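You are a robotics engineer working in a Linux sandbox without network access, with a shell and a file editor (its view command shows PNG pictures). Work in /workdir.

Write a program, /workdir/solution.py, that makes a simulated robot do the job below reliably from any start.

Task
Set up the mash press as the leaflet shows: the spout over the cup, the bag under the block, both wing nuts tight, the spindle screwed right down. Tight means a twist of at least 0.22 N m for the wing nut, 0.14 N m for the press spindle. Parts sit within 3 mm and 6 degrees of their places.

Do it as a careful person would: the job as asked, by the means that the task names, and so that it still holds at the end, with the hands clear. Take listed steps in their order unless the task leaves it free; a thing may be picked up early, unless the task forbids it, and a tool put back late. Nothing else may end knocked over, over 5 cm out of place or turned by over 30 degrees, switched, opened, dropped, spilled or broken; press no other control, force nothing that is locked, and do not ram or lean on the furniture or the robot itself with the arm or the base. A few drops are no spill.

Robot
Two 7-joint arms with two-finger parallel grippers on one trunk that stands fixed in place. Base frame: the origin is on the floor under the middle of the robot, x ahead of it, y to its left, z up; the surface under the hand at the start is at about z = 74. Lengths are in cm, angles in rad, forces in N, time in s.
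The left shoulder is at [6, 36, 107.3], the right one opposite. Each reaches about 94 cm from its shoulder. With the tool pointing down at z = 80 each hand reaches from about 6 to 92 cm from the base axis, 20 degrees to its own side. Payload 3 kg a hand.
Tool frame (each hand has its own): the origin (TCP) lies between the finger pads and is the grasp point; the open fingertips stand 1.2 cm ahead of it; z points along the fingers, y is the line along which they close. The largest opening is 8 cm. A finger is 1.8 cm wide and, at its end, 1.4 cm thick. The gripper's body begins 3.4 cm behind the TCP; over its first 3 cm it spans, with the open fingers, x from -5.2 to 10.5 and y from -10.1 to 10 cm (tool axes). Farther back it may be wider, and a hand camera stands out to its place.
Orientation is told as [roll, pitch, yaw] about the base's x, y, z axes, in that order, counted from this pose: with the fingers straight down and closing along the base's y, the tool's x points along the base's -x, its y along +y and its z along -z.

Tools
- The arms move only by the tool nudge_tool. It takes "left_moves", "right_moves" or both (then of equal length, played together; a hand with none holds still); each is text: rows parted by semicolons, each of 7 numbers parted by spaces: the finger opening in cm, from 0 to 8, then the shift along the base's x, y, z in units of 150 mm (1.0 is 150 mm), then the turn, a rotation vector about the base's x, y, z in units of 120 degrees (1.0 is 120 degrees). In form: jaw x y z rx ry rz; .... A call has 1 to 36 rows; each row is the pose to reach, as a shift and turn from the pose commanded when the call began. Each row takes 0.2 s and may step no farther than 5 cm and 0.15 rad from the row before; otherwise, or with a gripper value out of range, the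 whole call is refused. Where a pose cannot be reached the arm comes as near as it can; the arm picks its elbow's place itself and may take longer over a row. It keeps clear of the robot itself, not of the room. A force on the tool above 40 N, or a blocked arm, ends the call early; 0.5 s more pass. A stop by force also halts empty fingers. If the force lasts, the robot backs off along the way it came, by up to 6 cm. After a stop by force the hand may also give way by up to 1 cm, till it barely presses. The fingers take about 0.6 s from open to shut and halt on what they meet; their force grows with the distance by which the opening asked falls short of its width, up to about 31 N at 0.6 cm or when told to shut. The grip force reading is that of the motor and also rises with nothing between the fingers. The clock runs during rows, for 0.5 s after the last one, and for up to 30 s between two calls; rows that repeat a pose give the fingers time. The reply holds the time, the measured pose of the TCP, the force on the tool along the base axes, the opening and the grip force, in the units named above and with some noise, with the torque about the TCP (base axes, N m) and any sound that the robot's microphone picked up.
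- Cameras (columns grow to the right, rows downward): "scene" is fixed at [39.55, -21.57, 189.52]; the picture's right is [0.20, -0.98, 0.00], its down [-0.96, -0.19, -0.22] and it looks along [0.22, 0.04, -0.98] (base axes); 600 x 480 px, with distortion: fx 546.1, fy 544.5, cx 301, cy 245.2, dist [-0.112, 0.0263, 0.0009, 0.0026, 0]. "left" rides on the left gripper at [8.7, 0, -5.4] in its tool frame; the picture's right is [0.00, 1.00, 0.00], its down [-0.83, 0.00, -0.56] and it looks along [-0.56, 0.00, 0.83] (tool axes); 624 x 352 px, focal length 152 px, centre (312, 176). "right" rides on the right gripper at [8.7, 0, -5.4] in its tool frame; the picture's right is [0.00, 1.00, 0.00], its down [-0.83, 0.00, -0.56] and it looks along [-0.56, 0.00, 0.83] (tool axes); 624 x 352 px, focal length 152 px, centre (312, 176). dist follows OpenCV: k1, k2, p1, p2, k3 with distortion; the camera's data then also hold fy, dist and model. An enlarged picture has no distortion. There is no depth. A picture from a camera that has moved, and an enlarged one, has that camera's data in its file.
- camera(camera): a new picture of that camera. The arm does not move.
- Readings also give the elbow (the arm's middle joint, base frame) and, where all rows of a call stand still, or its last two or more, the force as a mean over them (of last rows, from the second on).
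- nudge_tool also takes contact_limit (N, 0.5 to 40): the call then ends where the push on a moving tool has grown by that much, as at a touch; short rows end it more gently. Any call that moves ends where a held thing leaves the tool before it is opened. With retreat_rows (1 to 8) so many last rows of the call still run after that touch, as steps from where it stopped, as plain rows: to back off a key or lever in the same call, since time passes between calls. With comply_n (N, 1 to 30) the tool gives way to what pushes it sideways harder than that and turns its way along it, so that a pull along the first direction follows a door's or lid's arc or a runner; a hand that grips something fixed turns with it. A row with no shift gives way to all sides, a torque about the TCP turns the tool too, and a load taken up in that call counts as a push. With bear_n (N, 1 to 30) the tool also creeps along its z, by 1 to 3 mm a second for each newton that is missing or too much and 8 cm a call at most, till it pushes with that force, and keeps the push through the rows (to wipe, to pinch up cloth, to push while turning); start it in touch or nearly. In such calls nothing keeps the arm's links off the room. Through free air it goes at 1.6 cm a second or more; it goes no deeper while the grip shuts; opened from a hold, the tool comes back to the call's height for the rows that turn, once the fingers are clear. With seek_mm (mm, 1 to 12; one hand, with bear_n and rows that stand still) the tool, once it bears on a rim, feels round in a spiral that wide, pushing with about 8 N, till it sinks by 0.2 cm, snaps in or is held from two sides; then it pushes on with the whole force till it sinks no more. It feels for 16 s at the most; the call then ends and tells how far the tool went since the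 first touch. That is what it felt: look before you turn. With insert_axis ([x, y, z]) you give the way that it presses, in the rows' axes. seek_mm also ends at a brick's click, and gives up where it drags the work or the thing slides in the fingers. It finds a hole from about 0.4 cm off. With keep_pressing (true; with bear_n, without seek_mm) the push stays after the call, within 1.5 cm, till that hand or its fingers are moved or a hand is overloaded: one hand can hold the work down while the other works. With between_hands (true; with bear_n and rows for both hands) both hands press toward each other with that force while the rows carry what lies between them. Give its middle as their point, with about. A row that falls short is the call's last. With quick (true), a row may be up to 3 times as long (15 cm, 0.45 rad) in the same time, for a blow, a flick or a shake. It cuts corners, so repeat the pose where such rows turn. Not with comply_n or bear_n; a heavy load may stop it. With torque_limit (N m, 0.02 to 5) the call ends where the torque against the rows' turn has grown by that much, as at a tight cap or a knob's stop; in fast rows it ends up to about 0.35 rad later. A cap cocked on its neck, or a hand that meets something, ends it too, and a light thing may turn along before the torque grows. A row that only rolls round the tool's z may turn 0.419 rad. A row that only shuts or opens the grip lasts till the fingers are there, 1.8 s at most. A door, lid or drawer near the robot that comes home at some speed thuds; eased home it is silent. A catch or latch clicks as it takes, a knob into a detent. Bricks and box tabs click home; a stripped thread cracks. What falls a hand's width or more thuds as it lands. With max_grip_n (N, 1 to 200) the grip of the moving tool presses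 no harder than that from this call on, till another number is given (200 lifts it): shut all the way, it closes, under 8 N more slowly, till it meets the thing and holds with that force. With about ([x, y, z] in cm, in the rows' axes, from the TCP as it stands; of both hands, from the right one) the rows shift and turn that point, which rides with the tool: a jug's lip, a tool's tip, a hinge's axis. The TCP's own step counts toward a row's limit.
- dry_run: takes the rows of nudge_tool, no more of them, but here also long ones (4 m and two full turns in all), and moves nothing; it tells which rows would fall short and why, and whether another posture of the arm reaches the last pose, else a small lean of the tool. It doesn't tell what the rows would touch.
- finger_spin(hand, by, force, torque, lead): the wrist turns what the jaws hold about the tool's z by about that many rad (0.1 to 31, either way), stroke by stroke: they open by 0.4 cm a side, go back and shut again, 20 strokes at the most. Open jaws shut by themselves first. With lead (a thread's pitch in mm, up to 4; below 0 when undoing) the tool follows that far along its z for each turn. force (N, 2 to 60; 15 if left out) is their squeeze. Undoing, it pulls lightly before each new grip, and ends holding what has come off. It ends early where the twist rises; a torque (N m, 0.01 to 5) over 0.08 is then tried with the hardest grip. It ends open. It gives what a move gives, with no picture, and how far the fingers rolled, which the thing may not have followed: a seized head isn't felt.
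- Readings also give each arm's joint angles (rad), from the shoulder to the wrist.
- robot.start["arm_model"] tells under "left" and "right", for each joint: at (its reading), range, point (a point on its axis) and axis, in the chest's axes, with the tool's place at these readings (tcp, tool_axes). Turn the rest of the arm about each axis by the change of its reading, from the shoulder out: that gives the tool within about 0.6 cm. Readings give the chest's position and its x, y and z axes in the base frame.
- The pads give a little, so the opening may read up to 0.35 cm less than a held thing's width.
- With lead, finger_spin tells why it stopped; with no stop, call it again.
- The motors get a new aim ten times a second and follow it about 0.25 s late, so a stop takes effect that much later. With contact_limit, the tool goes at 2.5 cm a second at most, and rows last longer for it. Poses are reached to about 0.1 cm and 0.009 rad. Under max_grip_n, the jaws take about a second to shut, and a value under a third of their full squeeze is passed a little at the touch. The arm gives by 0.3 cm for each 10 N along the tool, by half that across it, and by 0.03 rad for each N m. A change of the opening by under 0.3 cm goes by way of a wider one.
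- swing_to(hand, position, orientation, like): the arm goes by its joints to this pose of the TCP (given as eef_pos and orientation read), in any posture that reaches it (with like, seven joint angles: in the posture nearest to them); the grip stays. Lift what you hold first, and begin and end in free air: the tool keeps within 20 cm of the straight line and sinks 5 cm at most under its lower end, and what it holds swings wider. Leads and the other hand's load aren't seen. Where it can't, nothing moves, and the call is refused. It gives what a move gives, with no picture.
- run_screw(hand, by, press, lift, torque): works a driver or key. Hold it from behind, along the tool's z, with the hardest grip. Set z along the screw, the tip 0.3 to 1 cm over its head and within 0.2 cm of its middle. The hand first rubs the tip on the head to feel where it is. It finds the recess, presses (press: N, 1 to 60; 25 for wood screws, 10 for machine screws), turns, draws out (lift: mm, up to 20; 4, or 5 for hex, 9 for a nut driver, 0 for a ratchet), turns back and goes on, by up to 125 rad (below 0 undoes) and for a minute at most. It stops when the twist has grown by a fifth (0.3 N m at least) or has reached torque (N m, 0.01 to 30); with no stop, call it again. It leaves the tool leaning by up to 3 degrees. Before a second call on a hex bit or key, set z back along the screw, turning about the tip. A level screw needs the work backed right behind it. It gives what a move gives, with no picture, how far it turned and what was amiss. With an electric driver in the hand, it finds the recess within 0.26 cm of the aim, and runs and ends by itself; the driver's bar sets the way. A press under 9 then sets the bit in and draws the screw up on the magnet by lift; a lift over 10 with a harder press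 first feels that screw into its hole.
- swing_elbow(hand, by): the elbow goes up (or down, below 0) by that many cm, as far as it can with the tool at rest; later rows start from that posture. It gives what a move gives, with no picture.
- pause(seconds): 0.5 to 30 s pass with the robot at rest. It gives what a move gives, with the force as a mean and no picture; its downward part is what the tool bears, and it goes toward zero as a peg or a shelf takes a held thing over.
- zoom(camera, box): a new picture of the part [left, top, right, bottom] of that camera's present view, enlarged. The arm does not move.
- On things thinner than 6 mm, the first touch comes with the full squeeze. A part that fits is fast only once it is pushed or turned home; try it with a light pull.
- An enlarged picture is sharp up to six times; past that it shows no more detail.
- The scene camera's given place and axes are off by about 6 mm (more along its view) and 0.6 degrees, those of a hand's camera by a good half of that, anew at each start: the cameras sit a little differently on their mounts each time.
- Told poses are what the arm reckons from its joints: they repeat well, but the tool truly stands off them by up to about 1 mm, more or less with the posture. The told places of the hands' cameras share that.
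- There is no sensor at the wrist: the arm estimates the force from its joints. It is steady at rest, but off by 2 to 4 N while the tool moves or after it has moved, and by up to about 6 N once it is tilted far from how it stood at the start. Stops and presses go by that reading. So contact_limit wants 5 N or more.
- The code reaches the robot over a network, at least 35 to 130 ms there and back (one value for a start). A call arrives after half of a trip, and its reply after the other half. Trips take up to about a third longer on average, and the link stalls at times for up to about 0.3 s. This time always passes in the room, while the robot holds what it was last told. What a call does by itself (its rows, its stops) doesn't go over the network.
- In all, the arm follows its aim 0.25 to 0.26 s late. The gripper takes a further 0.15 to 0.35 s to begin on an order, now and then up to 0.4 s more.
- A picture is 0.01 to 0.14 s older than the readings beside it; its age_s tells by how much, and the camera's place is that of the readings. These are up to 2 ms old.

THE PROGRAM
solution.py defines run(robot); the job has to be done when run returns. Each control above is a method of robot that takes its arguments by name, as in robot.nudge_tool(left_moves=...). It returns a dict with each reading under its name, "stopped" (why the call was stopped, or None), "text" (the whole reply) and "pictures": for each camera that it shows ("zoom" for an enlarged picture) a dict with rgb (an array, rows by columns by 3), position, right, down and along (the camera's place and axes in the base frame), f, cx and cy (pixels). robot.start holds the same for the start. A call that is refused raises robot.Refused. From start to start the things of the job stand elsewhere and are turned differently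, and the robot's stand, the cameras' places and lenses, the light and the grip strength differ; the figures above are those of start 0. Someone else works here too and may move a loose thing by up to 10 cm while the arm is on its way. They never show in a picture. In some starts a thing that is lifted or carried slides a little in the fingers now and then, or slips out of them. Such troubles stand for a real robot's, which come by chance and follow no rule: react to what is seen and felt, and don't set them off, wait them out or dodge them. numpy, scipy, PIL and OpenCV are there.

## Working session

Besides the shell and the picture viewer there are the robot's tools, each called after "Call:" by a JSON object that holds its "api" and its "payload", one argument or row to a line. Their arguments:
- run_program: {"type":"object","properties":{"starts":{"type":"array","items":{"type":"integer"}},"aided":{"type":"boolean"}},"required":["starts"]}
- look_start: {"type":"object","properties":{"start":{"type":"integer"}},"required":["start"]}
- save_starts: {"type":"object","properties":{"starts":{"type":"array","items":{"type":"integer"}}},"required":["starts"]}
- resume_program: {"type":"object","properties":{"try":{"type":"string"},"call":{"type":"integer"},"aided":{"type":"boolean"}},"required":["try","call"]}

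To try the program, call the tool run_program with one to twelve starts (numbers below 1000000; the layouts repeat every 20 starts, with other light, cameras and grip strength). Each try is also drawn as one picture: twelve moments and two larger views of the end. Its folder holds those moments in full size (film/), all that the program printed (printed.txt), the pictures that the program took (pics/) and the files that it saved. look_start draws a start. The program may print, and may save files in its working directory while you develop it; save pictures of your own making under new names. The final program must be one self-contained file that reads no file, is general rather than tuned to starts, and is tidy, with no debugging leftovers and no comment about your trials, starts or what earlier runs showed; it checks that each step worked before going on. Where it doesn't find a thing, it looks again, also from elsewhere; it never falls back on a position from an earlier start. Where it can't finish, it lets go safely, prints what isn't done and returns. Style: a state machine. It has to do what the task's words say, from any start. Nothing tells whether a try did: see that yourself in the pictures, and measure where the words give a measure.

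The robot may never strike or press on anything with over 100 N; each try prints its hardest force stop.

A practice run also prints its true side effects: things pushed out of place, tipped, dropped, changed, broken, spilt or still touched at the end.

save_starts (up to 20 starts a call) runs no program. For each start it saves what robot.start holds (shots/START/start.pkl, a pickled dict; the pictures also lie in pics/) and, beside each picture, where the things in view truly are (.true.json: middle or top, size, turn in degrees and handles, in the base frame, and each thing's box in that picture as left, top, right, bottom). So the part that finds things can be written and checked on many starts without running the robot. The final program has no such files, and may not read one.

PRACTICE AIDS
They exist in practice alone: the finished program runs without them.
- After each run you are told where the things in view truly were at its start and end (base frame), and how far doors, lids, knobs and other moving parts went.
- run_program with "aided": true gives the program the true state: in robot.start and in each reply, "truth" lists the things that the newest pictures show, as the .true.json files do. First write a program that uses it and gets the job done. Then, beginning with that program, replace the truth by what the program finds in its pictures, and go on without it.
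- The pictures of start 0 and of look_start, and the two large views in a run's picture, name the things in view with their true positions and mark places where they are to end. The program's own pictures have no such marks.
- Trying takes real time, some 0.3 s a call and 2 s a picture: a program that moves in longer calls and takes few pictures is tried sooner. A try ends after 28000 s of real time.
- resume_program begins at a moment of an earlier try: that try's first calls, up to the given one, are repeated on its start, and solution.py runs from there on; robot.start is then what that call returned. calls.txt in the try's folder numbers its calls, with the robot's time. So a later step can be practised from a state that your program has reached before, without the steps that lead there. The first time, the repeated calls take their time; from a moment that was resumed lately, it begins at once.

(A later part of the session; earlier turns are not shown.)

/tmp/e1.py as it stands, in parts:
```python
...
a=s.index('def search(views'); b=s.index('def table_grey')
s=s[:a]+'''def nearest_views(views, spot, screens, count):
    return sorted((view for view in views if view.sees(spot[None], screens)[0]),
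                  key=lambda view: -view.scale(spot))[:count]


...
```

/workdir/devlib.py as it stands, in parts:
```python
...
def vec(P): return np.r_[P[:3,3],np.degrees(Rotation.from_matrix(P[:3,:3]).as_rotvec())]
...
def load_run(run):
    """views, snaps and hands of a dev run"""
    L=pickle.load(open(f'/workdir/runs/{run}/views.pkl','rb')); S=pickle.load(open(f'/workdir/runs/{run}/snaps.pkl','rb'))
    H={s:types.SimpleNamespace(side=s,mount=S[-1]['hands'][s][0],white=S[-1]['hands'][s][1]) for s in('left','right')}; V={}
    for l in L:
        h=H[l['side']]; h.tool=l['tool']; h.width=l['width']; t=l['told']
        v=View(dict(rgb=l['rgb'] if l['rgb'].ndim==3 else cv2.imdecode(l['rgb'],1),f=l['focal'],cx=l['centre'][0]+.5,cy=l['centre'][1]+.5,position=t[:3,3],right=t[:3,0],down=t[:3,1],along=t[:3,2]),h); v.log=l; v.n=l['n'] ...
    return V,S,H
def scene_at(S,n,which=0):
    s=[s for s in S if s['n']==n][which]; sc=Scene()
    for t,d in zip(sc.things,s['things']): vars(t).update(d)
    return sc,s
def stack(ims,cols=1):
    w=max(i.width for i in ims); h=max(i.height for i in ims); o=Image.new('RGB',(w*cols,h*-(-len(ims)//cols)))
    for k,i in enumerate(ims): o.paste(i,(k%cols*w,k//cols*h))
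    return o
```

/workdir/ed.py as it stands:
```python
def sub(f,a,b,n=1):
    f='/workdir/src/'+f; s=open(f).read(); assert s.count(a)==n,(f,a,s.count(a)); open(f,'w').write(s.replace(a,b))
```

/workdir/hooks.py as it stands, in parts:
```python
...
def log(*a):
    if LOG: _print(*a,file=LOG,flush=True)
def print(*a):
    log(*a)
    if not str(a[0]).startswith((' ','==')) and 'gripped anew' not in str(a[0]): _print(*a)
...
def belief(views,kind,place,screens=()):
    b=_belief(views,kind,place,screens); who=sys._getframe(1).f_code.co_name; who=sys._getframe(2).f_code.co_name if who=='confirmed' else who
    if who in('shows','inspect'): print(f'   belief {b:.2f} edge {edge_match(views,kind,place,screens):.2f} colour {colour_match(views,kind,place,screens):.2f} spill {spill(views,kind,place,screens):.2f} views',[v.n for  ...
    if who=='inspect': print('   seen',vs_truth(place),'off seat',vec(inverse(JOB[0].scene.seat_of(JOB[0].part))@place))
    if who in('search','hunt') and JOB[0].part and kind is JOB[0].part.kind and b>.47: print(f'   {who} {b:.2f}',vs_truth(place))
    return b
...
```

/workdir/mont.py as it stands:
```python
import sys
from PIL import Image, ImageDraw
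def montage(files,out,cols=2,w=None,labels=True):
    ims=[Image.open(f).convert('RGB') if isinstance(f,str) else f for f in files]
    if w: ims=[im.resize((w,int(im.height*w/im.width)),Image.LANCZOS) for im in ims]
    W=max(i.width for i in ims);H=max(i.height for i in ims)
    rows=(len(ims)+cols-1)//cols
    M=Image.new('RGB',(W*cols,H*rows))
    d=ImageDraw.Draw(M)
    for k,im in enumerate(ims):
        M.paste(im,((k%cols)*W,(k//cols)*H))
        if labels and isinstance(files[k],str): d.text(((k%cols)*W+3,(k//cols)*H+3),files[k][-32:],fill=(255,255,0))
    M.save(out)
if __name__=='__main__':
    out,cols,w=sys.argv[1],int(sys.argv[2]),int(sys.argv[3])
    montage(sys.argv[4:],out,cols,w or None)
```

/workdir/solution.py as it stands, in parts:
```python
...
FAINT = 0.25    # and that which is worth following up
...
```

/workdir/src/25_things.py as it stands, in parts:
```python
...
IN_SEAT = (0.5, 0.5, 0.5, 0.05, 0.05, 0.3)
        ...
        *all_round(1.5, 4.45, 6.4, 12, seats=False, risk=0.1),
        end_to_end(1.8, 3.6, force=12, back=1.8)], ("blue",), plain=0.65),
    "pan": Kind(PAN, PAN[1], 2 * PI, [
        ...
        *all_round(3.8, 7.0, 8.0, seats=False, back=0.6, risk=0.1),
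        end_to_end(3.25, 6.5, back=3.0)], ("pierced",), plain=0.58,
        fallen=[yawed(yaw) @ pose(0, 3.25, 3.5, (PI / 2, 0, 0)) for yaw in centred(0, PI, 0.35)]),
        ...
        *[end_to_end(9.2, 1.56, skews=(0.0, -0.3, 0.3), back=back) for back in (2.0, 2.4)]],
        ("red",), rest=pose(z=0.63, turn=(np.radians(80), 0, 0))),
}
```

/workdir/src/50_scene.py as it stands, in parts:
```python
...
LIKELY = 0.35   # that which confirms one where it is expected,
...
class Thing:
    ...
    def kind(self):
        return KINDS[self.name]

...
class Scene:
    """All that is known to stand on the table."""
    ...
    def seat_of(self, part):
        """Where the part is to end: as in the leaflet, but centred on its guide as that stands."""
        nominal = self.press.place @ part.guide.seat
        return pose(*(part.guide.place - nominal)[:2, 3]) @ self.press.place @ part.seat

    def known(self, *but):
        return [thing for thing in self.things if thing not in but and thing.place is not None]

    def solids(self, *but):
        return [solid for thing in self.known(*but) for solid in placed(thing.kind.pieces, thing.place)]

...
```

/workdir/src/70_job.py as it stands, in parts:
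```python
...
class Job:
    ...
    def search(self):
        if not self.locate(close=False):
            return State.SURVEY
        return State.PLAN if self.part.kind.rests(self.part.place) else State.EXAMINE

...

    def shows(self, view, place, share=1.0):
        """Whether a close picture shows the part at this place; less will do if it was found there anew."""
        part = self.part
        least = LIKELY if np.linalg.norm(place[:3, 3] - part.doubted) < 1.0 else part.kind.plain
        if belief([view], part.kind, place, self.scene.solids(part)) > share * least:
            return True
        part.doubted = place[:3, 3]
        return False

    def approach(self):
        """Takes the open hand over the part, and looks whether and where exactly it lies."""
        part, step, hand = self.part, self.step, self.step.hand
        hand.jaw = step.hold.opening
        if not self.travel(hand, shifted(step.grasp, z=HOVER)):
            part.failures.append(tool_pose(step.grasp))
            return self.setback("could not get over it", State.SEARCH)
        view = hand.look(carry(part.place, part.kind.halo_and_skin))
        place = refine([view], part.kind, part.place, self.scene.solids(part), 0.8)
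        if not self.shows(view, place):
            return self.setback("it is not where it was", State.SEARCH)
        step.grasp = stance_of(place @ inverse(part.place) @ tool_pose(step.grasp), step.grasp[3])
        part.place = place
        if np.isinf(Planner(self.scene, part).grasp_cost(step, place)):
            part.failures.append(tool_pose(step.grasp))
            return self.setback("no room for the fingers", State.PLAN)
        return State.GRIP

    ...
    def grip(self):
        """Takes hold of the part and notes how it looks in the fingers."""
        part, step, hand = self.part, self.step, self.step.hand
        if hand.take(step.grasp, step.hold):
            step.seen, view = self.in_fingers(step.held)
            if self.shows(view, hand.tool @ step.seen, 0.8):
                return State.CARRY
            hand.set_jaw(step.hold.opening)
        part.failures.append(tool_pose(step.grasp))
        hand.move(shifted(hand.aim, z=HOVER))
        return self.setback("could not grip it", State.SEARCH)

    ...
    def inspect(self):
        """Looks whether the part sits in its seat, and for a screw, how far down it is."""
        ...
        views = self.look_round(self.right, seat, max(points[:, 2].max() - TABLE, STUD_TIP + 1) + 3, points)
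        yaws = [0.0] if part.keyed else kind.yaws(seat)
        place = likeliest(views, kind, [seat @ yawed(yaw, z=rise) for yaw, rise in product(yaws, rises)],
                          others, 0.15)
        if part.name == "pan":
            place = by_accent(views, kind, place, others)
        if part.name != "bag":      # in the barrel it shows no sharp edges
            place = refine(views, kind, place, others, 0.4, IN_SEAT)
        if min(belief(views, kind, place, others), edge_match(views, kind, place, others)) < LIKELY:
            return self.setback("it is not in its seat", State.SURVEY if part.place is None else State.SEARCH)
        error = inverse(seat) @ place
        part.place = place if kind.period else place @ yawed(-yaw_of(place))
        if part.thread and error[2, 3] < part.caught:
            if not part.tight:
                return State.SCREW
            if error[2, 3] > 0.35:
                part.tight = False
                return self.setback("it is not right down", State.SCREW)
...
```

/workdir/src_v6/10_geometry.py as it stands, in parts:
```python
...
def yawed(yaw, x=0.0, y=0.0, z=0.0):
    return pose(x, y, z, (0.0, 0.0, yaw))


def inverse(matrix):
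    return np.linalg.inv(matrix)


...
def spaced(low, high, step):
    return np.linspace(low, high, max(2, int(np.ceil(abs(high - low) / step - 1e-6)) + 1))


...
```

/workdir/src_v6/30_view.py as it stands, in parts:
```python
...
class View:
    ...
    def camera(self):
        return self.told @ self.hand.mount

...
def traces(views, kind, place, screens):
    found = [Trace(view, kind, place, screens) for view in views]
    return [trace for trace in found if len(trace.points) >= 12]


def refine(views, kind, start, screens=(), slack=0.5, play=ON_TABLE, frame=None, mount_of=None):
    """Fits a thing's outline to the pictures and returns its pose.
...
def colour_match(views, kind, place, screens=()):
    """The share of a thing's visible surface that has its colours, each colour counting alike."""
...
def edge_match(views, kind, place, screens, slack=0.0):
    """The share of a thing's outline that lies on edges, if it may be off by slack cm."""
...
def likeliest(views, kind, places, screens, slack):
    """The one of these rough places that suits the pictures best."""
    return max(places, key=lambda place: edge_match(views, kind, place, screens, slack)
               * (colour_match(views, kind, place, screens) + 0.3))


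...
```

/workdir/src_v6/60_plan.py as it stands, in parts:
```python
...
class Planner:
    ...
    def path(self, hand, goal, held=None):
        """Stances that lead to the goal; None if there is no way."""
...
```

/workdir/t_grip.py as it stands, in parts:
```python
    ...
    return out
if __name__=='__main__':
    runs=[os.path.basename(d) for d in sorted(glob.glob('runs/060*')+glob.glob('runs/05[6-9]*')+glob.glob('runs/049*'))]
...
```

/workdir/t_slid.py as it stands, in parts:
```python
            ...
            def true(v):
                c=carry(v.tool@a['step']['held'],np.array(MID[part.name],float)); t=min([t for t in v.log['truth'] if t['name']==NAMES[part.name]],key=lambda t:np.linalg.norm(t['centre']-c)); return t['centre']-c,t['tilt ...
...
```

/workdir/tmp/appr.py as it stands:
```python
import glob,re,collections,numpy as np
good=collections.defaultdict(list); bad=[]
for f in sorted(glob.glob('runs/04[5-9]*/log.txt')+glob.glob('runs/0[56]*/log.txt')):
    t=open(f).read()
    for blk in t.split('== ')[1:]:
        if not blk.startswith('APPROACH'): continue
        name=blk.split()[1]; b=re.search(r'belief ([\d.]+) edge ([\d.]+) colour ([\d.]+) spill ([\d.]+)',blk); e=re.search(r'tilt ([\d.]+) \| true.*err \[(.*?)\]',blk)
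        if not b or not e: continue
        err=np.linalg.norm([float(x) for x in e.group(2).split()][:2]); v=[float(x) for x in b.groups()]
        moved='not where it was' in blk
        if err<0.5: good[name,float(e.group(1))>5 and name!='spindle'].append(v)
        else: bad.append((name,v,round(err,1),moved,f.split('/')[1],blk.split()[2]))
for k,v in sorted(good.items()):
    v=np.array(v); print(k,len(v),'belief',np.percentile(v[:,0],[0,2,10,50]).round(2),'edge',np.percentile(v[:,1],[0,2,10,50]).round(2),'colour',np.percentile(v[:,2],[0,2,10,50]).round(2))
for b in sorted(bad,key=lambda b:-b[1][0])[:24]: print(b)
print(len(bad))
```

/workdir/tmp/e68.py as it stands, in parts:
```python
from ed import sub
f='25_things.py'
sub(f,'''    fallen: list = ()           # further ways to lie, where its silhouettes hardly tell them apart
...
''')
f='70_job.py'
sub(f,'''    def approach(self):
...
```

```bash
cd /workdir; for r in 92 94 99; do grep -h -B2 -A1 "not where it was" runs/061_start$r/log.txt | grep -v "^   #" | cut -c1-200; done; grep -h -B7 -A12 "could not grip" runs/061_start91/log.txt | cut -c1-220; python3 tmp/appr.py | head -14
```

```text
   belief 0.50 edge 0.36 colour 0.77 spill 0.05 views [419]
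spindle: it is not where it was
   place [ 93.39 -45.29  75.5 ] tilt 80.0 | true [93.5, -45.2, 75.5] yaw -174.0 tilt 80 err [-0.11 -0.09 -0.  ] cpu 0.4
   belief 0.49 edge 0.43 colour 0.69 spill 0.10 views [500]
spindle: it is not where it was
   place [ 87.06 -41.41  75.5 ] tilt 80.0 | true [87.0, -41.0, 75.5] yaw -125.0 tilt 80 err [ 0.06 -0.41 -0.  ] cpu 0.4
   belief 0.00 edge 0.12 colour 0.00 spill 0.00 views [328]
nut: it is not where it was
   place [ 69.89 -48.74  75.2 ] tilt 0.0 | true [73.3, -55.1, 75.2] yaw -91.0 tilt 0 err [-3.41  6.36  0.  ] cpu 0.3
--
   belief 0.50 edge 0.54 colour 0.66 spill 0.16 views [492]
spindle: it is not where it was
   place [ 83.76 -45.48  75.5 ] tilt 80.0 | true [83.5, -45.5, 75.5] yaw 21.0 tilt 80 err [ 0.26  0.02 -0.  ] cpu 0.4
   #224 t=471 r n3 p=[72.68, -42.49, 78.06] o=[0.0, -0.147, 1.353] F=[0.6, -0.6, -0.5] Tz=0.08 w=4.41 el=124 q1=0.0 q5=0.4 
   #225 t=474 r n10 p=[72.72, -42.36, 75.54] o=[0.0, -0.147, 1.353] F=[0.9, -0.4, -1.6] Tz=-0.07 w=4.41 el=122 q1=0.0 q5=0.4 
   #226 t=476 r n1 p=[72.72, -42.35, 75.54] o=[0.0, -0.147, 1.353] F=[0.8, -0.1, -1.6] Tz=0.01 w=1.81 el=122 q1=0.0 q5=0.4 
   held [ 72.72 -42.35  75.17] tilt 0.2 | true [72.8, -42.3, 75.2] yaw 54.0 tilt 0 err [-0.08 -0.05 -0.03] bias 0.00 change [-0.  0. -0. -0.  0.  0.]
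   belief 0.00 edge 0.00 colour 0.00 spill 0.05 views [227]
   #228 t=477 r n1 p=[72.72, -42.35, 75.55] o=[0.0, -0.147, 1.353] F=[0.9, -0.2, -1.7] Tz=0.04 w=4.41 el=122 q1=0.0 q5=0.4 
   #229 t=478 r n3 p=[72.79, -42.39, 81.57] o=[0.0, -0.147, 1.351] F=[0.9, 0.5, -0.7] Tz=0.06 w=4.41 el=126 q1=0.0 q5=0.4 
nut: could not grip it
== SEARCH nut @229 t=478
   #230 elbow swing_elbow [32.91, -36.82, 125.83] q5=0.4 None
   #231 t=483 r n17 p=[79.62, -43.11, 101.03] o=[0.003, 0.002, 3.051] F=[1.2, -0.5, -1.0] Tz=0.09 w=4.41 el=127 q1=-0.1 q5=-0.0 
   #233 t=487 r n15 p=[71.82, -52.33, 101.03] o=[-0.002, -0.004, 1.478] F=[0.8, 0.1, -0.4] Tz=0.07 w=4.41 el=132 q1=-0.0 q5=0.1 
   #235 t=490 r n15 p=[62.73, -41.37, 101.03] o=[0.002, -0.002, -0.094] F=[1.6, 0.2, -1.8] Tz=-0.01 w=4.41 el=137 q1=0.3 q5=0.1 
   #237 t=494 r n15 p=[73.7, -32.39, 100.94] o=[-0.002, -0.002, -1.67] F=[0.3, -0.9, -1.0] Tz=0.13 w=4.41 el=132 q1=0.5 q5=0.3 
   search 0.67 [ 72.8 -42.5  75.2] tilt 0.0 | true [72.8, -42.3, 75.2] yaw 54.0 tilt 0 err [-0.  -0.2  0. ]
   place [ 72.8 -42.5  75.2] tilt 0.0 | true [72.8, -42.3, 75.2] yaw 54.0 tilt 0 err [-0.  -0.2  0. ] cpu 6.6
== PLAN nut @238 t=494
   plan right hold 2 cost 1.4 grasp [ 72.8  -42.5   75.57  -1.79   0.15  -0.03] release [ 44.   -34.    75.77   0.83  -0.11   0.1 ] seats False tipped 0.00>0.00 cpu 4.9
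== APPROACH nut @238 t=494
   #239 elbow swing_elbow [26.99, -32.81, 132.1] q5=0.1 None
('bag', False) 127 belief [0.54 0.54 0.58 0.66] edge [0.52 0.56 0.61 0.65] colour [0.53 0.58 0.65 0.78]
('bag', True) 7 belief [0.45 0.46 0.48 0.53] edge [0.38 0.39 0.43 0.5 ] colour [0.55 0.55 0.57 0.72]
('barrel', False) 95 belief [0.55 0.6  0.62 0.69] edge [0.51 0.56 0.67 0.77] colour [0.71 0.79 0.83 0.89]
('barrel', True) 1 belief [0.58 0.58 0.58 0.58] edge [0.59 0.59 0.59 0.59] colour [0.88 0.88 0.88 0.88]
('beam', False) 51 belief [0.78 0.79 0.82 0.84] edge [0.85 0.86 0.88 0.91] colour [0.7  0.7  0.74 0.79]
('beam', True) 3 belief [0.79 0.79 0.8  0.82] edge [0.75 0.75 0.76 0.8 ] colour [0.86 0.86 0.86 0.86]
('block', False) 54 belief [0.7  0.73 0.75 0.8 ] edge [0.65 0.69 0.76 0.82] colour [0.62 0.7  0.75 0.8 ]
('block', True) 3 belief [0.38 0.39 0.43 0.65] edge [0.33 0.34 0.4  0.66] colour [0.64 0.65 0.67 0.8 ]
('cup', False) 75 belief [0.7  0.7  0.72 0.76] edge [0.79 0.8  0.81 0.83] colour [0.57 0.62 0.65 0.72]
('cup', True) 3 belief [0.84 0.84 0.85 0.87] edge [0.89 0.89 0.89 0.9 ] colour [0.83 0.83 0.84 0.87]
('nut', False) 137 belief [0.62 0.64 0.7  0.75] edge [0.73 0.73 0.77 0.8 ] colour [0.47 0.51 0.63 0.71]
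('nut', True) 26 belief [0.65 0.68 0.7  0.74] edge [0.68 0.69 0.72 0.78] colour [0.58 0.58 0.66 0.72]
('pan', False) 84 belief [0.46 0.49 0.52 0.56] edge [0.75 0.76 0.77 0.78] colour [0.27 0.35 0.38 0.46]
('spindle', False) 88 belief [0.45 0.49 0.51 0.62] edge [0.36 0.38 0.45 0.52] colour [0.59 0.61 0.69 0.83]
```

```bash
cd /workdir; cat > tmp/v2.py <<'EOF'
from devlib import *
V,S,H=load_run('061_start91')
ns=[n for n in V if 218<=n<=246]; print(ns)
sc,s=scene_at(S,229); part=sc.parts[s['part']]
for n in ns:
    v=V[n]; print(n,belief([v],part.kind,part.place,sc.solids(part)),v.camera[:3,3])
print([(t.name,vec(t.place)) for t in sc.known()][:6])
stack([Image.fromarray(V[n].rgb.astype(np.uint8)).resize((520,293)) for n in (ns[0],227,ns[-2],ns[-1])],2).save('tmp/v.png')
EOF
PYTHONPATH=. python3 tmp/v2.py;  grep -A14 "== APPROACH nut @238" runs/061_start91/log.txt | cut -c1-200
```

```text
== APPROACH nut @238 t=494
   #239 elbow swing_elbow [26.99, -32.81, 132.1] q5=0.1 None
   #240 t=509 r n7 p=[72.76, -42.55, 83.98] o=[-0.004, 0.148, -1.787] F=[0.4, -1.1, -0.7] Tz=0.08 w=4.41 el=127 q1=0.0 q5=0.4 
   #241 elbow swing_elbow [32.1, -36.81, 126.91] q5=0.4 None
   #242 t=510 r n2 p=[72.75, -42.53, 81.54] o=[-0.003, 0.148, -1.785] F=[1.1, -1.4, -0.6] Tz=0.02 w=4.41 el=126 q1=0.0 q5=0.4 
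   belief 0.68 edge 0.80 colour 0.71 spill 0.10 views [243]
   place [ 72.73 -42.5   75.2 ] tilt 0.0 | true [72.8, -42.3, 75.2] yaw 54.0 tilt 0 err [-0.07 -0.2   0.  ] cpu 0.3
== GRIP nut @243 t=510
   #244 elbow swing_elbow [32.9, -36.91, 125.71] q5=0.4 None
   #245 t=514 r n3 p=[72.75, -42.51, 78.08] o=[0.005, 0.157, -1.794] F=[1.2, -0.2, -1.2] Tz=0.09 w=4.41 el=124 q1=-0.0 q5=0.4 
   #246 t=516 r n10 p=[72.75, -42.49, 75.62] o=[0.005, 0.148, -1.794] F=[0.0, -1.0, -0.9] Tz=0.13 w=4.41 el=122 q1=-0.0 q5=0.4 
   #247 t=518 r n1 p=[72.74, -42.48, 75.59] o=[0.005, 0.148, -1.794] F=[-0.3, -0.9, -0.6] Tz=0.11 w=1.81 el=122 q1=-0.0 q5=0.4 
   held [ 72.74 -42.48  75.22] tilt 0.3 | true [72.8, -42.3, 75.2] yaw 55.0 tilt 0 err [-0.06 -0.18  0.02] bias 0.15 change [-0.11 -0.02 -0.08 -0.02  1.74 -0.14]
   belief 0.61 edge 0.80 colour 0.60 spill 0.12 views [248]
== CARRY nut @248 t=518Traceback (most recent call last):
  File "/workdir/tmp/v2.py", line 1, in <module>
    from devlib import *
  File "/workdir/devlib.py", line 4, in <module>
    for f in sorted(glob.glob('/workdir/src/*.py')): exec(compile(open(f).read(),f,'exec'))
                                                     ~~~~^^^^^^^^^^^^^^^^^^^^^^^^^^^^^^^^^^
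  File "/workdir/src/00_head.py", line 12, in <module>
    import cv2
ModuleNotFoundError: No module named 'cv2'
```

View /workdir/tmp/v.png

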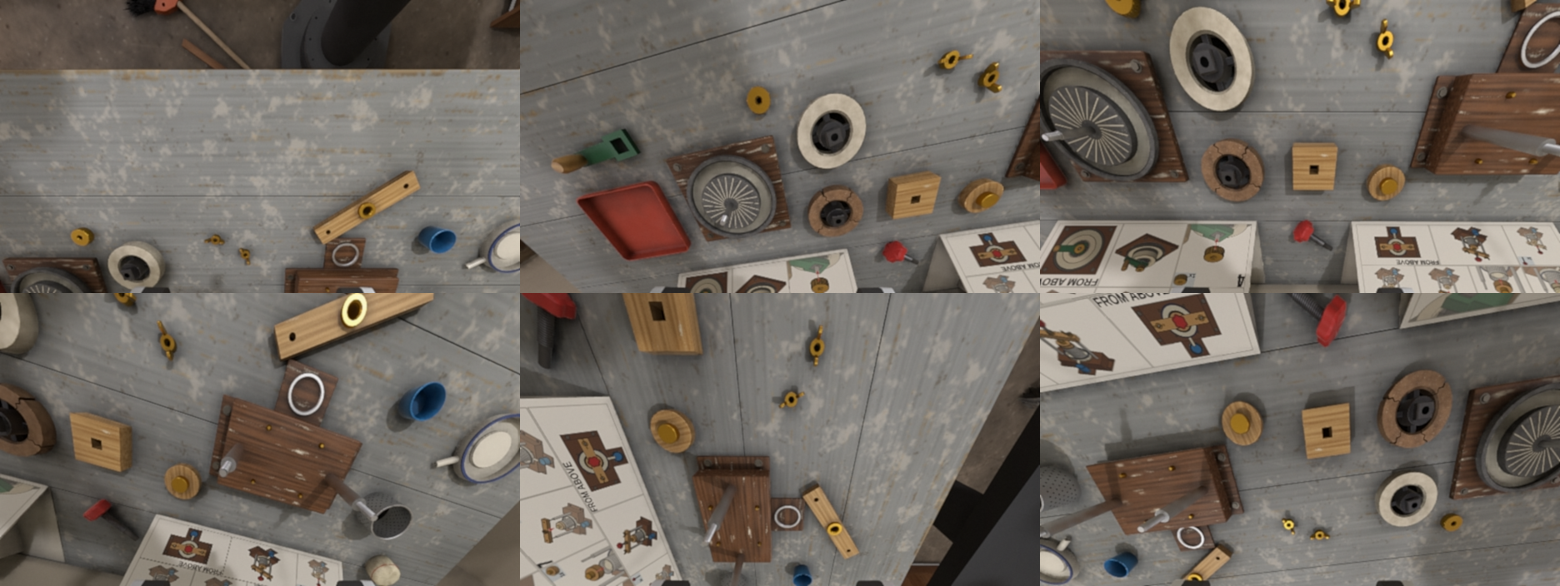

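```bash
cd /workdir; PYTHONPATH=.:$PYTHONPATH python3 tmp/v2.py
```

```text
[218, 222, 227, 232, 234, 236, 238, 243]
218 0.6047155405808928 [ 85.78 -32.22 105.86]
222 0.7204772858960353 [ 70.71 -51.65  85.04]
227 0.0 [ 70.75 -51.55  79.09]
232 0.6927555876321603 [ 88.33 -43.83 105.93]
234 0.6588529256134797 [ 71.07 -61.08 105.9 ]
236 0.6127560347916293 [ 54.02 -40.7  105.87]
238 0.4617886460689266 [ 74.48 -23.7  105.81]
243 0.4569677734944828 [ 74.39 -34.78  87.65]
[('press', array([ 67.09, -19.11,  74.  ,   0.  ,   0.  ,   0.02])), ('leaflet', array([ 84.98, -19.21,  74.  ,   0.  ,   0.  ,   0.4 ])), ('leaflet', array([ 85.19, -81.22,  74.  ,   0.  ,   0.  ,   0.17])), ('new stone', array([ 59.6 , -62.66,  74.  ,   0.  ,   0.  ,  -0.08])), ('old stone', array([ 74.07, -62.66,  74.  ,   0.  ,   0.  ,   0.05])), ('holder', array([ 73.14, -48.66,  74.  ,   0.  ,   0.  ,  -0.02]))]
```

View /workdir/tmp/v.png

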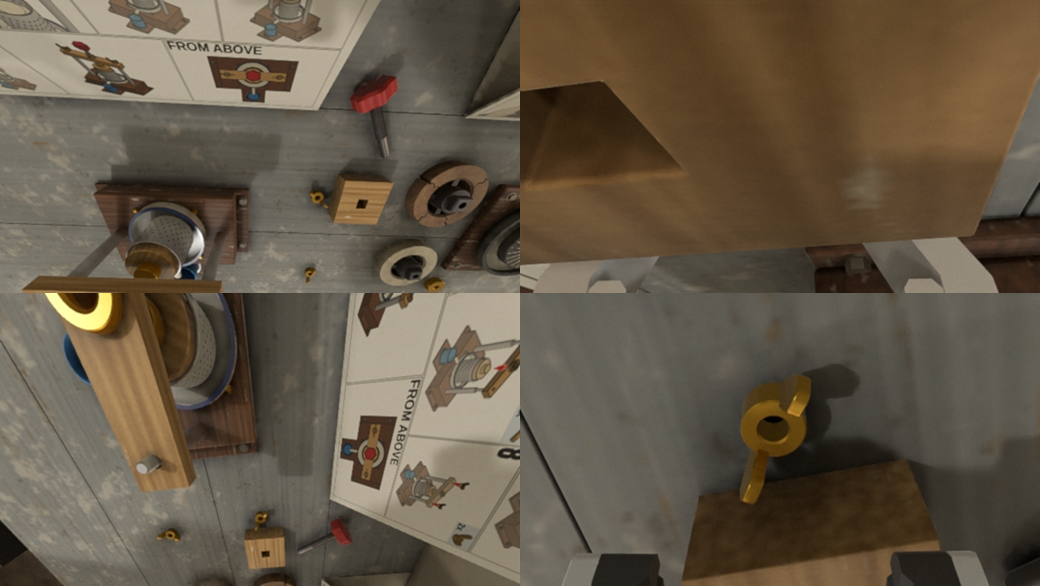

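```bash
cd /workdir; cat > tmp/e69.py <<'EOF'
from ed import sub
f='70_job.py'
sub(f,'''        """Whether a close picture shows the part at this place; less will do if it was found there anew."""
        part = self.part
        least = LIKELY if np.linalg.norm(place[:3, 3] - part.doubted) < 1.0 else part.kind.plain
        if belief([view], part.kind, place, self.scene.solids(part)) > share * least:
            return True
''','''        """Whether a close picture agrees with this place; less will do if the part was found there anew."""
        part = self.part
        least = LIKELY if np.linalg.norm(place[:3, 3] - part.doubted) < 1.0 else part.kind.plain
        scene = [view], part.kind, place, self.scene.solids(part)
        if belief(*scene) > share * least or not traces(*scene):
            return True
''')
sub(f,'def shows(','def agrees(')
sub(f,'if not self.shows(view','if not self.agrees(view')
sub(f,'if self.shows(view','if self.agrees(view')
sub('25_things.py','''("red",), rest=''','''("red",), plain=0.48, rest=''')
EOF
PYTHONPATH=. python3 tmp/e69.py; sed -i "s/if who in('shows','inspect')/if who in('agrees','inspect')/" hooks.py; awk 'length>110' src/*.py; grep -B3 -A30 "barrel: it slipped" runs/061_start91/log.txt | cut -c1-210 | grep -v "elbow"
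```

```text
   #85 t=182 r n13 p=[68.4, -19.07, 90.57] o=[0.002, 0.0, 0.853] F=[0.3, 0.2, -1.0] Tz=-0.08 w=1.97 el=131 q1=0.4 q5=0.1 stopped in row 13 (right hand): the held thing left the tool; the commanded pose is now t
   #87 t=185 r n2 p=[68.44, -19.12, 93.25] o=[0.002, -0.002, 0.852] F=[0.7, -0.2, -0.6] Tz=-0.03 w=0.0 el=132 q1=0.4 q5=0.1 
   #88 t=186 r n1 p=[68.44, -19.11, 93.25] o=[0.002, -0.002, 0.854] F=[0.4, -0.2, -0.6] Tz=-0.1 w=7.98 el=132 q1=0.4 q5=0.1 
barrel: it slipped from the fingers
== INSPECT barrel @88 t=186
   #89 t=188 r n6 p=[67.12, -19.17, 97.66] o=[-0.003, -0.004, 1.372] F=[0.0, -0.4, -0.2] Tz=0.05 w=7.98 el=134 q1=0.3 q5=0.0 
   #91 t=192 r n15 p=[67.11, -19.18, 97.62] o=[-0.004, 0.0, -0.232] F=[0.5, -0.5, -1.6] Tz=0.05 w=7.98 el=134 q1=0.5 q5=0.1 
   belief 0.47 edge 0.34 colour 0.68 spill 0.03 views [90, 92]
   seen [ 66.51 -19.49  81.67] tilt 1.8 | true [78.5, -18.4, 77.3] yaw 98.0 tilt 0 err [-11.99  -1.09   4.37] off seat [-0.66 -0.44 -0.53 -1.02  1.5   0.02]
barrel: it is not in its seat
== SEARCH barrel @92 t=192
   #93 t=195 r n11 p=[67.14, -14.27, 105.06] o=[-0.002, 0.0, -1.305] F=[1.2, 0.2, -1.8] Tz=-0.04 w=7.98 el=134 q1=0.7 q5=0.1 
   #96 t=200 r n15 p=[63.63, -20.46, 105.07] o=[-0.002, -0.002, 0.262] F=[-0.3, 0.9, -1.3] Tz=0.01 w=7.98 el=137 q1=0.5 q5=0.0 
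   #98 t=204 r n15 p=[69.69, -23.97, 104.98] o=[-0.002, -0.004, 1.835] F=[-0.4, 0.1, -1.0] Tz=0.1 w=7.98 el=135 q1=0.3 q5=0.1 
   #100 t=207 r n15 p=[73.29, -17.82, 105.02] o=[0.004, 0.002, -2.873] F=[0.3, -0.2, -1.2] Tz=0.04 w=7.98 el=131 q1=0.2 q5=-0.1 
   search 0.78 [ 78.56 -18.62  77.25] tilt 0.0 | true [78.5, -18.4, 77.3] yaw 98.0 tilt 0 err [ 0.06 -0.22 -0.05]
   place [ 78.56 -18.62  77.25] tilt 0.0 | true [78.5, -18.4, 77.3] yaw 98.0 tilt 0 err [ 0.06 -0.22 -0.05] cpu 1.5
== PLAN barrel @101 t=207
   plan right hold 5 cost 0.3 grasp [ 78.56 -18.62  79.6   -0.26   0.04   0.14] release [ 67.09 -19.11  84.55   2.09  -0.13  -0.08] seats True tipped 0.00>0.00 cpu 1.9
== APPROACH barrel @101 t=207
   #102 t=217 r n32 p=[78.6, -18.62, 85.6] o=[-0.005, 0.155, -0.262] F=[0.4, -0.6, -1.0] Tz=0.02 w=7.98 el=117 q1=0.5 q5=0.5 
   belief 0.73 edge 0.82 colour 0.96 spill 0.18 views [103]
   place [ 78.58 -18.6   77.25] tilt 0.0 | true [78.5, -18.4, 77.3] yaw 98.0 tilt 0 err [ 0.08 -0.2  -0.05] cpu 0.3
== GRIP barrel @103 t=217
   #105 t=221 r n3 p=[78.55, -18.6, 82.11] o=[0.002, 0.15, -0.267] F=[0.1, -1.7, -0.7] Tz=-0.03 w=7.98 el=116 q1=0.4 q5=0.3 
   #106 t=224 r n10 p=[78.58, -18.62, 79.63] o=[0.002, 0.15, -0.267] F=[-0.1, -0.4, -1.6] Tz=0.09 w=7.98 el=114 q1=0.4 q5=0.3 
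   #107 t=225 r n1 p=[78.58, -18.62, 79.65] o=[0.003, 0.15, -0.267] F=[-0.3, -0.6, -1.7] Tz=-0.01 w=6.93 el=114 q1=0.4 q5=0.3 
   held [ 78.58 -18.61  77.3 ] tilt 0.2 | true [78.5, -18.5, 77.3] yaw 99.0 tilt 0 err [ 0.08 -0.11  0.  ] bias 0.11 change [-0.08 -0.05  0.03 -0.25 -0.13 -0.  ]
   belief 0.63 edge 0.89 colour 0.89 spill 0.28 views [108]
== CARRY barrel @108 t=225
   #110 t=234 r n33 p=[67.12, -19.15, 93.62] o=[0.0, 0.147, 2.087] F=[0.1, -0.2, -1.7] Tz=0.01 w=6.93 el=133 q1=0.3 q5=-0.2 
```

```bash
cd /workdir; cat > tmp/insp.py <<'EOF'
import glob,re,collections,numpy as np
good=collections.defaultdict(list); bad=[]
for f in sorted(glob.glob('runs/04[5-9]*/log.txt')+glob.glob('runs/0[56]*/log.txt')):
    t=open(f).read()
    for blk in t.split('== ')[1:]:
        if not blk.startswith('INSPECT'): continue
        name=blk.split()[1]; b=re.search(r'belief ([\d.]+) edge ([\d.]+) colour ([\d.]+) spill ([\d.]+)',blk); e=re.search(r'tilt ([\d.]+) \| true.*err \[(.*?)\] off seat \[(.*?)\]',blk)
        if not b: continue
        v=[float(x) for x in b.groups()]; verdict=[l for l in blk.split('\n') if l.startswith(name+':')]
        if not e:
            if verdict: bad.append((name,v,None,verdict,f.split('/')[1],blk.split()[2]))
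            continue
        err=np.linalg.norm([float(x) for x in e.group(2).split()]); off=np.array([float(x) for x in e.group(3).split()])
        if err<0.6: good[name].append(v)
        else: bad.append((name,v,off[:3].tolist(),verdict,f.split('/')[1],blk.split()[2]))
for k,v in sorted(good.items()):
    v=np.array(v); print(k,len(v),'belief',np.percentile(v[:,0],[0,2,10,50]).round(2),'edge',np.percentile(v[:,1],[0,2,10,50]).round(2),'colour',np.percentile(v[:,2],[0,2,10,50]).round(2))
seen=collections.Counter()
for b in sorted(bad,key=lambda b:-min(b[1][:2])):
    seen[b[0]]+=1
    if seen[b[0]]<5: print(b)
print(len(bad))
EOF
python3 tmp/insp.py
```

```text
bag 68 belief [0.5  0.5  0.55 0.59] edge [0.64 0.67 0.7  0.77] colour [0.5  0.54 0.62 0.68]
barrel 66 belief [0.7  0.7  0.72 0.77] edge [0.73 0.74 0.76 0.8 ] colour [0.7  0.7  0.74 0.81]
beam 45 belief [0.67 0.67 0.7  0.73] edge [0.75 0.77 0.78 0.8 ] colour [0.7  0.72 0.76 0.81]
block 49 belief [0.74 0.75 0.76 0.78] edge [0.79 0.82 0.84 0.85] colour [0.81 0.83 0.85 0.87]
cup 68 belief [0.78 0.78 0.8  0.81] edge [0.88 0.89 0.9  0.91] colour [0.76 0.78 0.79 0.82]
nut 178 belief [0.42 0.46 0.5  0.54] edge [0.68 0.71 0.73 0.76] colour [0.54 0.57 0.62 0.7 ]
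pan 68 belief [0.65 0.66 0.67 0.69] edge [0.89 0.91 0.91 0.92] colour [0.47 0.49 0.51 0.54]
spindle 83 belief [0.52 0.54 0.57 0.6 ] edge [0.43 0.44 0.46 0.49] colour [0.62 0.64 0.73 0.78]
('spindle', [0.59, 0.48, 0.77, 0.04], [-0.01, 0.0, 0.6], [], '045_start35', '@397')
('barrel', [0.47, 0.34, 0.68, 0.03], [-0.66, -0.44, -0.53], ['barrel: it is not in its seat'], '061_start91', '@88')
('barrel', [0.41, 0.27, 0.65, 0.01], [-0.38, 0.22, -0.95], ['barrel: it sits askew'], '046_start53', '@214')
('barrel', [0.41, 0.27, 0.62, 0.01], [-0.49, 0.51, -0.92], ['barrel: it sits askew'], '046_start53', '@256')
('barrel', [0.42, 0.27, 0.65, 0.01], [-0.51, 0.46, -0.94], ['barrel: it sits askew'], '046_start53', '@311')
('spindle', [0.24, 0.27, 0.29, 0.13], [0.63, 0.11, -0.22], ['spindle: it is not in its seat'], '046_start49', '@746')
('spindle', [0.23, 0.25, 0.27, 0.12], [0.71, -0.56, -0.32], ['spindle: it is not in its seat'], '046_start49', '@653')
('spindle', [0.23, 0.25, 0.27, 0.12], [0.75, -0.46, -0.23], ['spindle: it is not in its seat'], '046_start49', '@870')
('beam', [0.2, 0.42, 0.14, 0.18], [0.28, -0.2, 0.95], ['beam: it is not in its seat'], '060_start88', '@225')
('nut', [0.18, 0.19, 0.35, 0.32], [-0.05, 0.5, 0.07], ['nut: it is not in its seat'], '059_start83', '@240')
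('nut', [0.17, 0.2, 0.31, 0.33], [-0.38, 0.12, 0.74], ['nut: it is not in its seat'], '059_start82', '@346')
('cup', [0.03, 0.71, 0.0, 0.0], [0.2, -0.14, -1.83], ['cup: it is not in its seat'], '059_start79', '@159')
('cup', [0.03, 0.7, 0.0, 0.0], [-0.36, -0.17, -1.38], ['cup: it is not in its seat'], '059_start79', '@187')
('cup', [0.03, 0.69, 0.0, 0.0], [0.05, -0.09, -1.86], ['cup: it is not in its seat'], '059_start79', '@219')
('cup', [0.03, 0.71, 0.0, 0.0], [0.18, -0.08, -1.85], ['cup: it is not in its seat'], '059_start79', '@375')
38
```

```bash
cd /workdir; cat > t_neg.py <<'EOF'
from devlib import *
from multiprocessing import Pool
def one(run):
    V,S,H=load_run(run); out=[]
    for s,nx in zip(S,S[1:]):
        if s['state']!='INSPECT' or nx['state'] not in('CHOOSE','PEER') or s['part']>3 or s['part']<1: continue
        sc=Scene()
        for th,d in zip(sc.things,nx['things']): vars(th).update(d)
        part=sc.parts[s['part']+1]; kind=part.kind; views=[V[m] for m in V if s['n']<m<=nx['n']]
        seat,others=sc.seat_of(part),sc.solids(part); rises=spaced(0.0,part.mouth,0.6)
        yaws=[0.0] if part.keyed else kind.yaws(seat)
        place=likeliest(views,kind,[seat@yawed(yaw,z=rise) for yaw,rise in product(yaws,rises)],others,.15)
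        if part.name!='bag': place=refine(views,kind,place,others,.4,IN_SEAT)
        out.append((part.name,belief(views,kind,place,others),edge_match(views,kind,place,others),colour_match(views,kind,place,others),(inverse(seat)@place)[:3,3],run))
    return out
if __name__=='__main__':
    runs=[os.path.basename(d) for d in sorted(glob.glob('runs/06*')+glob.glob('runs/059*')) if '79' not in d]
    with Pool(2) as p: R=sum(p.map(one,runs,1),[])
    for name in sorted({r[0] for r in R}):
        for r in sorted([r for r in R if r[0]==name],key=lambda r:-min(r[1:3]))[:4]: print(name,np.array(r[1:4]),r[4],r[5])
EOF
timeout 570 python3 t_neg.py
```

```text
bag [0.27 0.33 0.31] [ 0.   -0.    1.11] 061_start93
bag [0.26 0.32 0.25] [0.   0.   1.11] 061_start97
bag [0.25 0.31 0.26] [0.   0.   1.11] 059_start75
bag [0.24 0.31 0.23] [0.   0.   1.11] 061_start95
barrel [0.53 0.44 0.65] [-0.68 -0.41 -0.4 ] 060_start89
barrel [0.55 0.44 0.71] [-0.46 -0.42 -0.49] 060_start86
barrel [0.54 0.43 0.69] [-0.57 -0.45 -0.45] 059_start80
barrel [0.53 0.43 0.68] [-0.62 -0.35 -0.42] 060_start87
block [0.06 0.52 0.01] [-0.11 -0.32 -0.22] 061_start92
block [0.06 0.5  0.01] [-0.06 -0.23 -0.4 ] 059_start75
block [0.06 0.51 0.01] [-0.1  -0.13 -0.43] 061_start91
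block [0.05 0.46 0.01] [-0.35  0.    0.22] 060_start85
```

```bash
cd /workdir; sed -i 's/good\[name\].append(v)/good[name].append(v+[off[2]])/; s/.colour.,np.percentile(v\[:,2\],\[0,2,10,50\]).round(2))/"z",np.percentile(v[:,4],[0,2,10,50]).round(2))/' tmp/insp.py; python3 tmp/insp.py | head -8
```

```text
bag 68 belief [0.5  0.5  0.55 0.59] edge [0.64 0.67 0.7  0.77] z [0. 0. 0. 0.]
barrel 66 belief [0.7  0.7  0.72 0.77] edge [0.73 0.74 0.76 0.8 ] z [-0.18 -0.11 -0.08 -0.02]
beam 45 belief [0.67 0.67 0.7  0.73] edge [0.75 0.77 0.78 0.8 ] z [-0.1  -0.06 -0.04  0.01]
block 49 belief [0.74 0.75 0.76 0.78] edge [0.79 0.82 0.84 0.85] z [-0.16 -0.14 -0.09 -0.03]
cup 68 belief [0.78 0.78 0.8  0.81] edge [0.88 0.89 0.9  0.91] z [0.04 0.07 0.09 0.15]
nut 178 belief [0.42 0.46 0.5  0.54] edge [0.68 0.71 0.73 0.76] z [-0.16 -0.13 -0.07  0.36]
pan 68 belief [0.65 0.66 0.67 0.69] edge [0.89 0.91 0.91 0.92] z [-0.02 -0.01  0.03  0.07]
spindle 83 belief [0.52 0.54 0.57 0.6 ] edge [0.43 0.44 0.46 0.49] z [-0.53 -0.53 -0.45 -0.12]
```

```bash
cd /workdir; cat > tmp/e70.py <<'EOF'
from ed import sub
f='70_job.py'
sub(f,'''        if min(belief(views, kind, place, others), edge_match(views, kind, place, others)) < LIKELY:
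''','''        scene = views, kind, place, others
        if belief(*scene) < LIKELY or edge_match(*scene) < kind.plain - 0.13:
''')
sub('25_things.py','plain=0.58','plain=0.6')
EOF
PYTHONPATH=. python3 tmp/e70.py; rm -rf src_v7; cp -r src src_v7; ./build.sh; cat build.sh; wc -l solution.py; grep -n "hooks\|open(\|pickle\|truth\|start [0-9]\|TODO\|debug" solution.py; python3 -m pyflakes solution.py 2>&1 | head; python3 -c "import solution"
```

```text
1946 solution.py
#!/bin/bash
cd /workdir; cat src/*.py > solution.py; [ "$1" = dev ] && cat hooks.py >> solution.py; python -c "import solution" && wc -l solution.py
1946 solution.py
python3.13: No module named pyflakes
```

```bash
cd /workdir; python3 - <<'EOF'
import ast,re,collections
s=open('solution.py').read(); t=ast.parse(s)
names=set()
for n in ast.walk(t):
    if isinstance(n,(ast.FunctionDef,ast.ClassDef)): names.add(n.name)
    if isinstance(n,ast.Name) and isinstance(n.ctx,ast.Store): names.add(n.id)
    if isinstance(n,ast.Attribute) and isinstance(n.ctx,ast.Store): names.add(n.attr)
    if isinstance(n,ast.alias): names.add(n.asname or n.name)
    if isinstance(n,ast.arg): names.add(n.arg)
print([n for n in names if len(re.findall(r'\b'+n+r'\b',s))<2])
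for f in ast.walk(t):
    if isinstance(f,ast.FunctionDef):
        st={n.id for n in ast.walk(f) if isinstance(n,ast.Name) and isinstance(n.ctx,ast.Store)}|{a.arg for a in f.args.args}
        ld={n.id for n in ast.walk(f) if isinstance(n,ast.Name) and isinstance(n.ctx,ast.Load)}
        if st-ld-{'_','self'}: print(f.name,st-ld-{'_','self'})
EOF
```

```text
[]
outline {'eye'}
```

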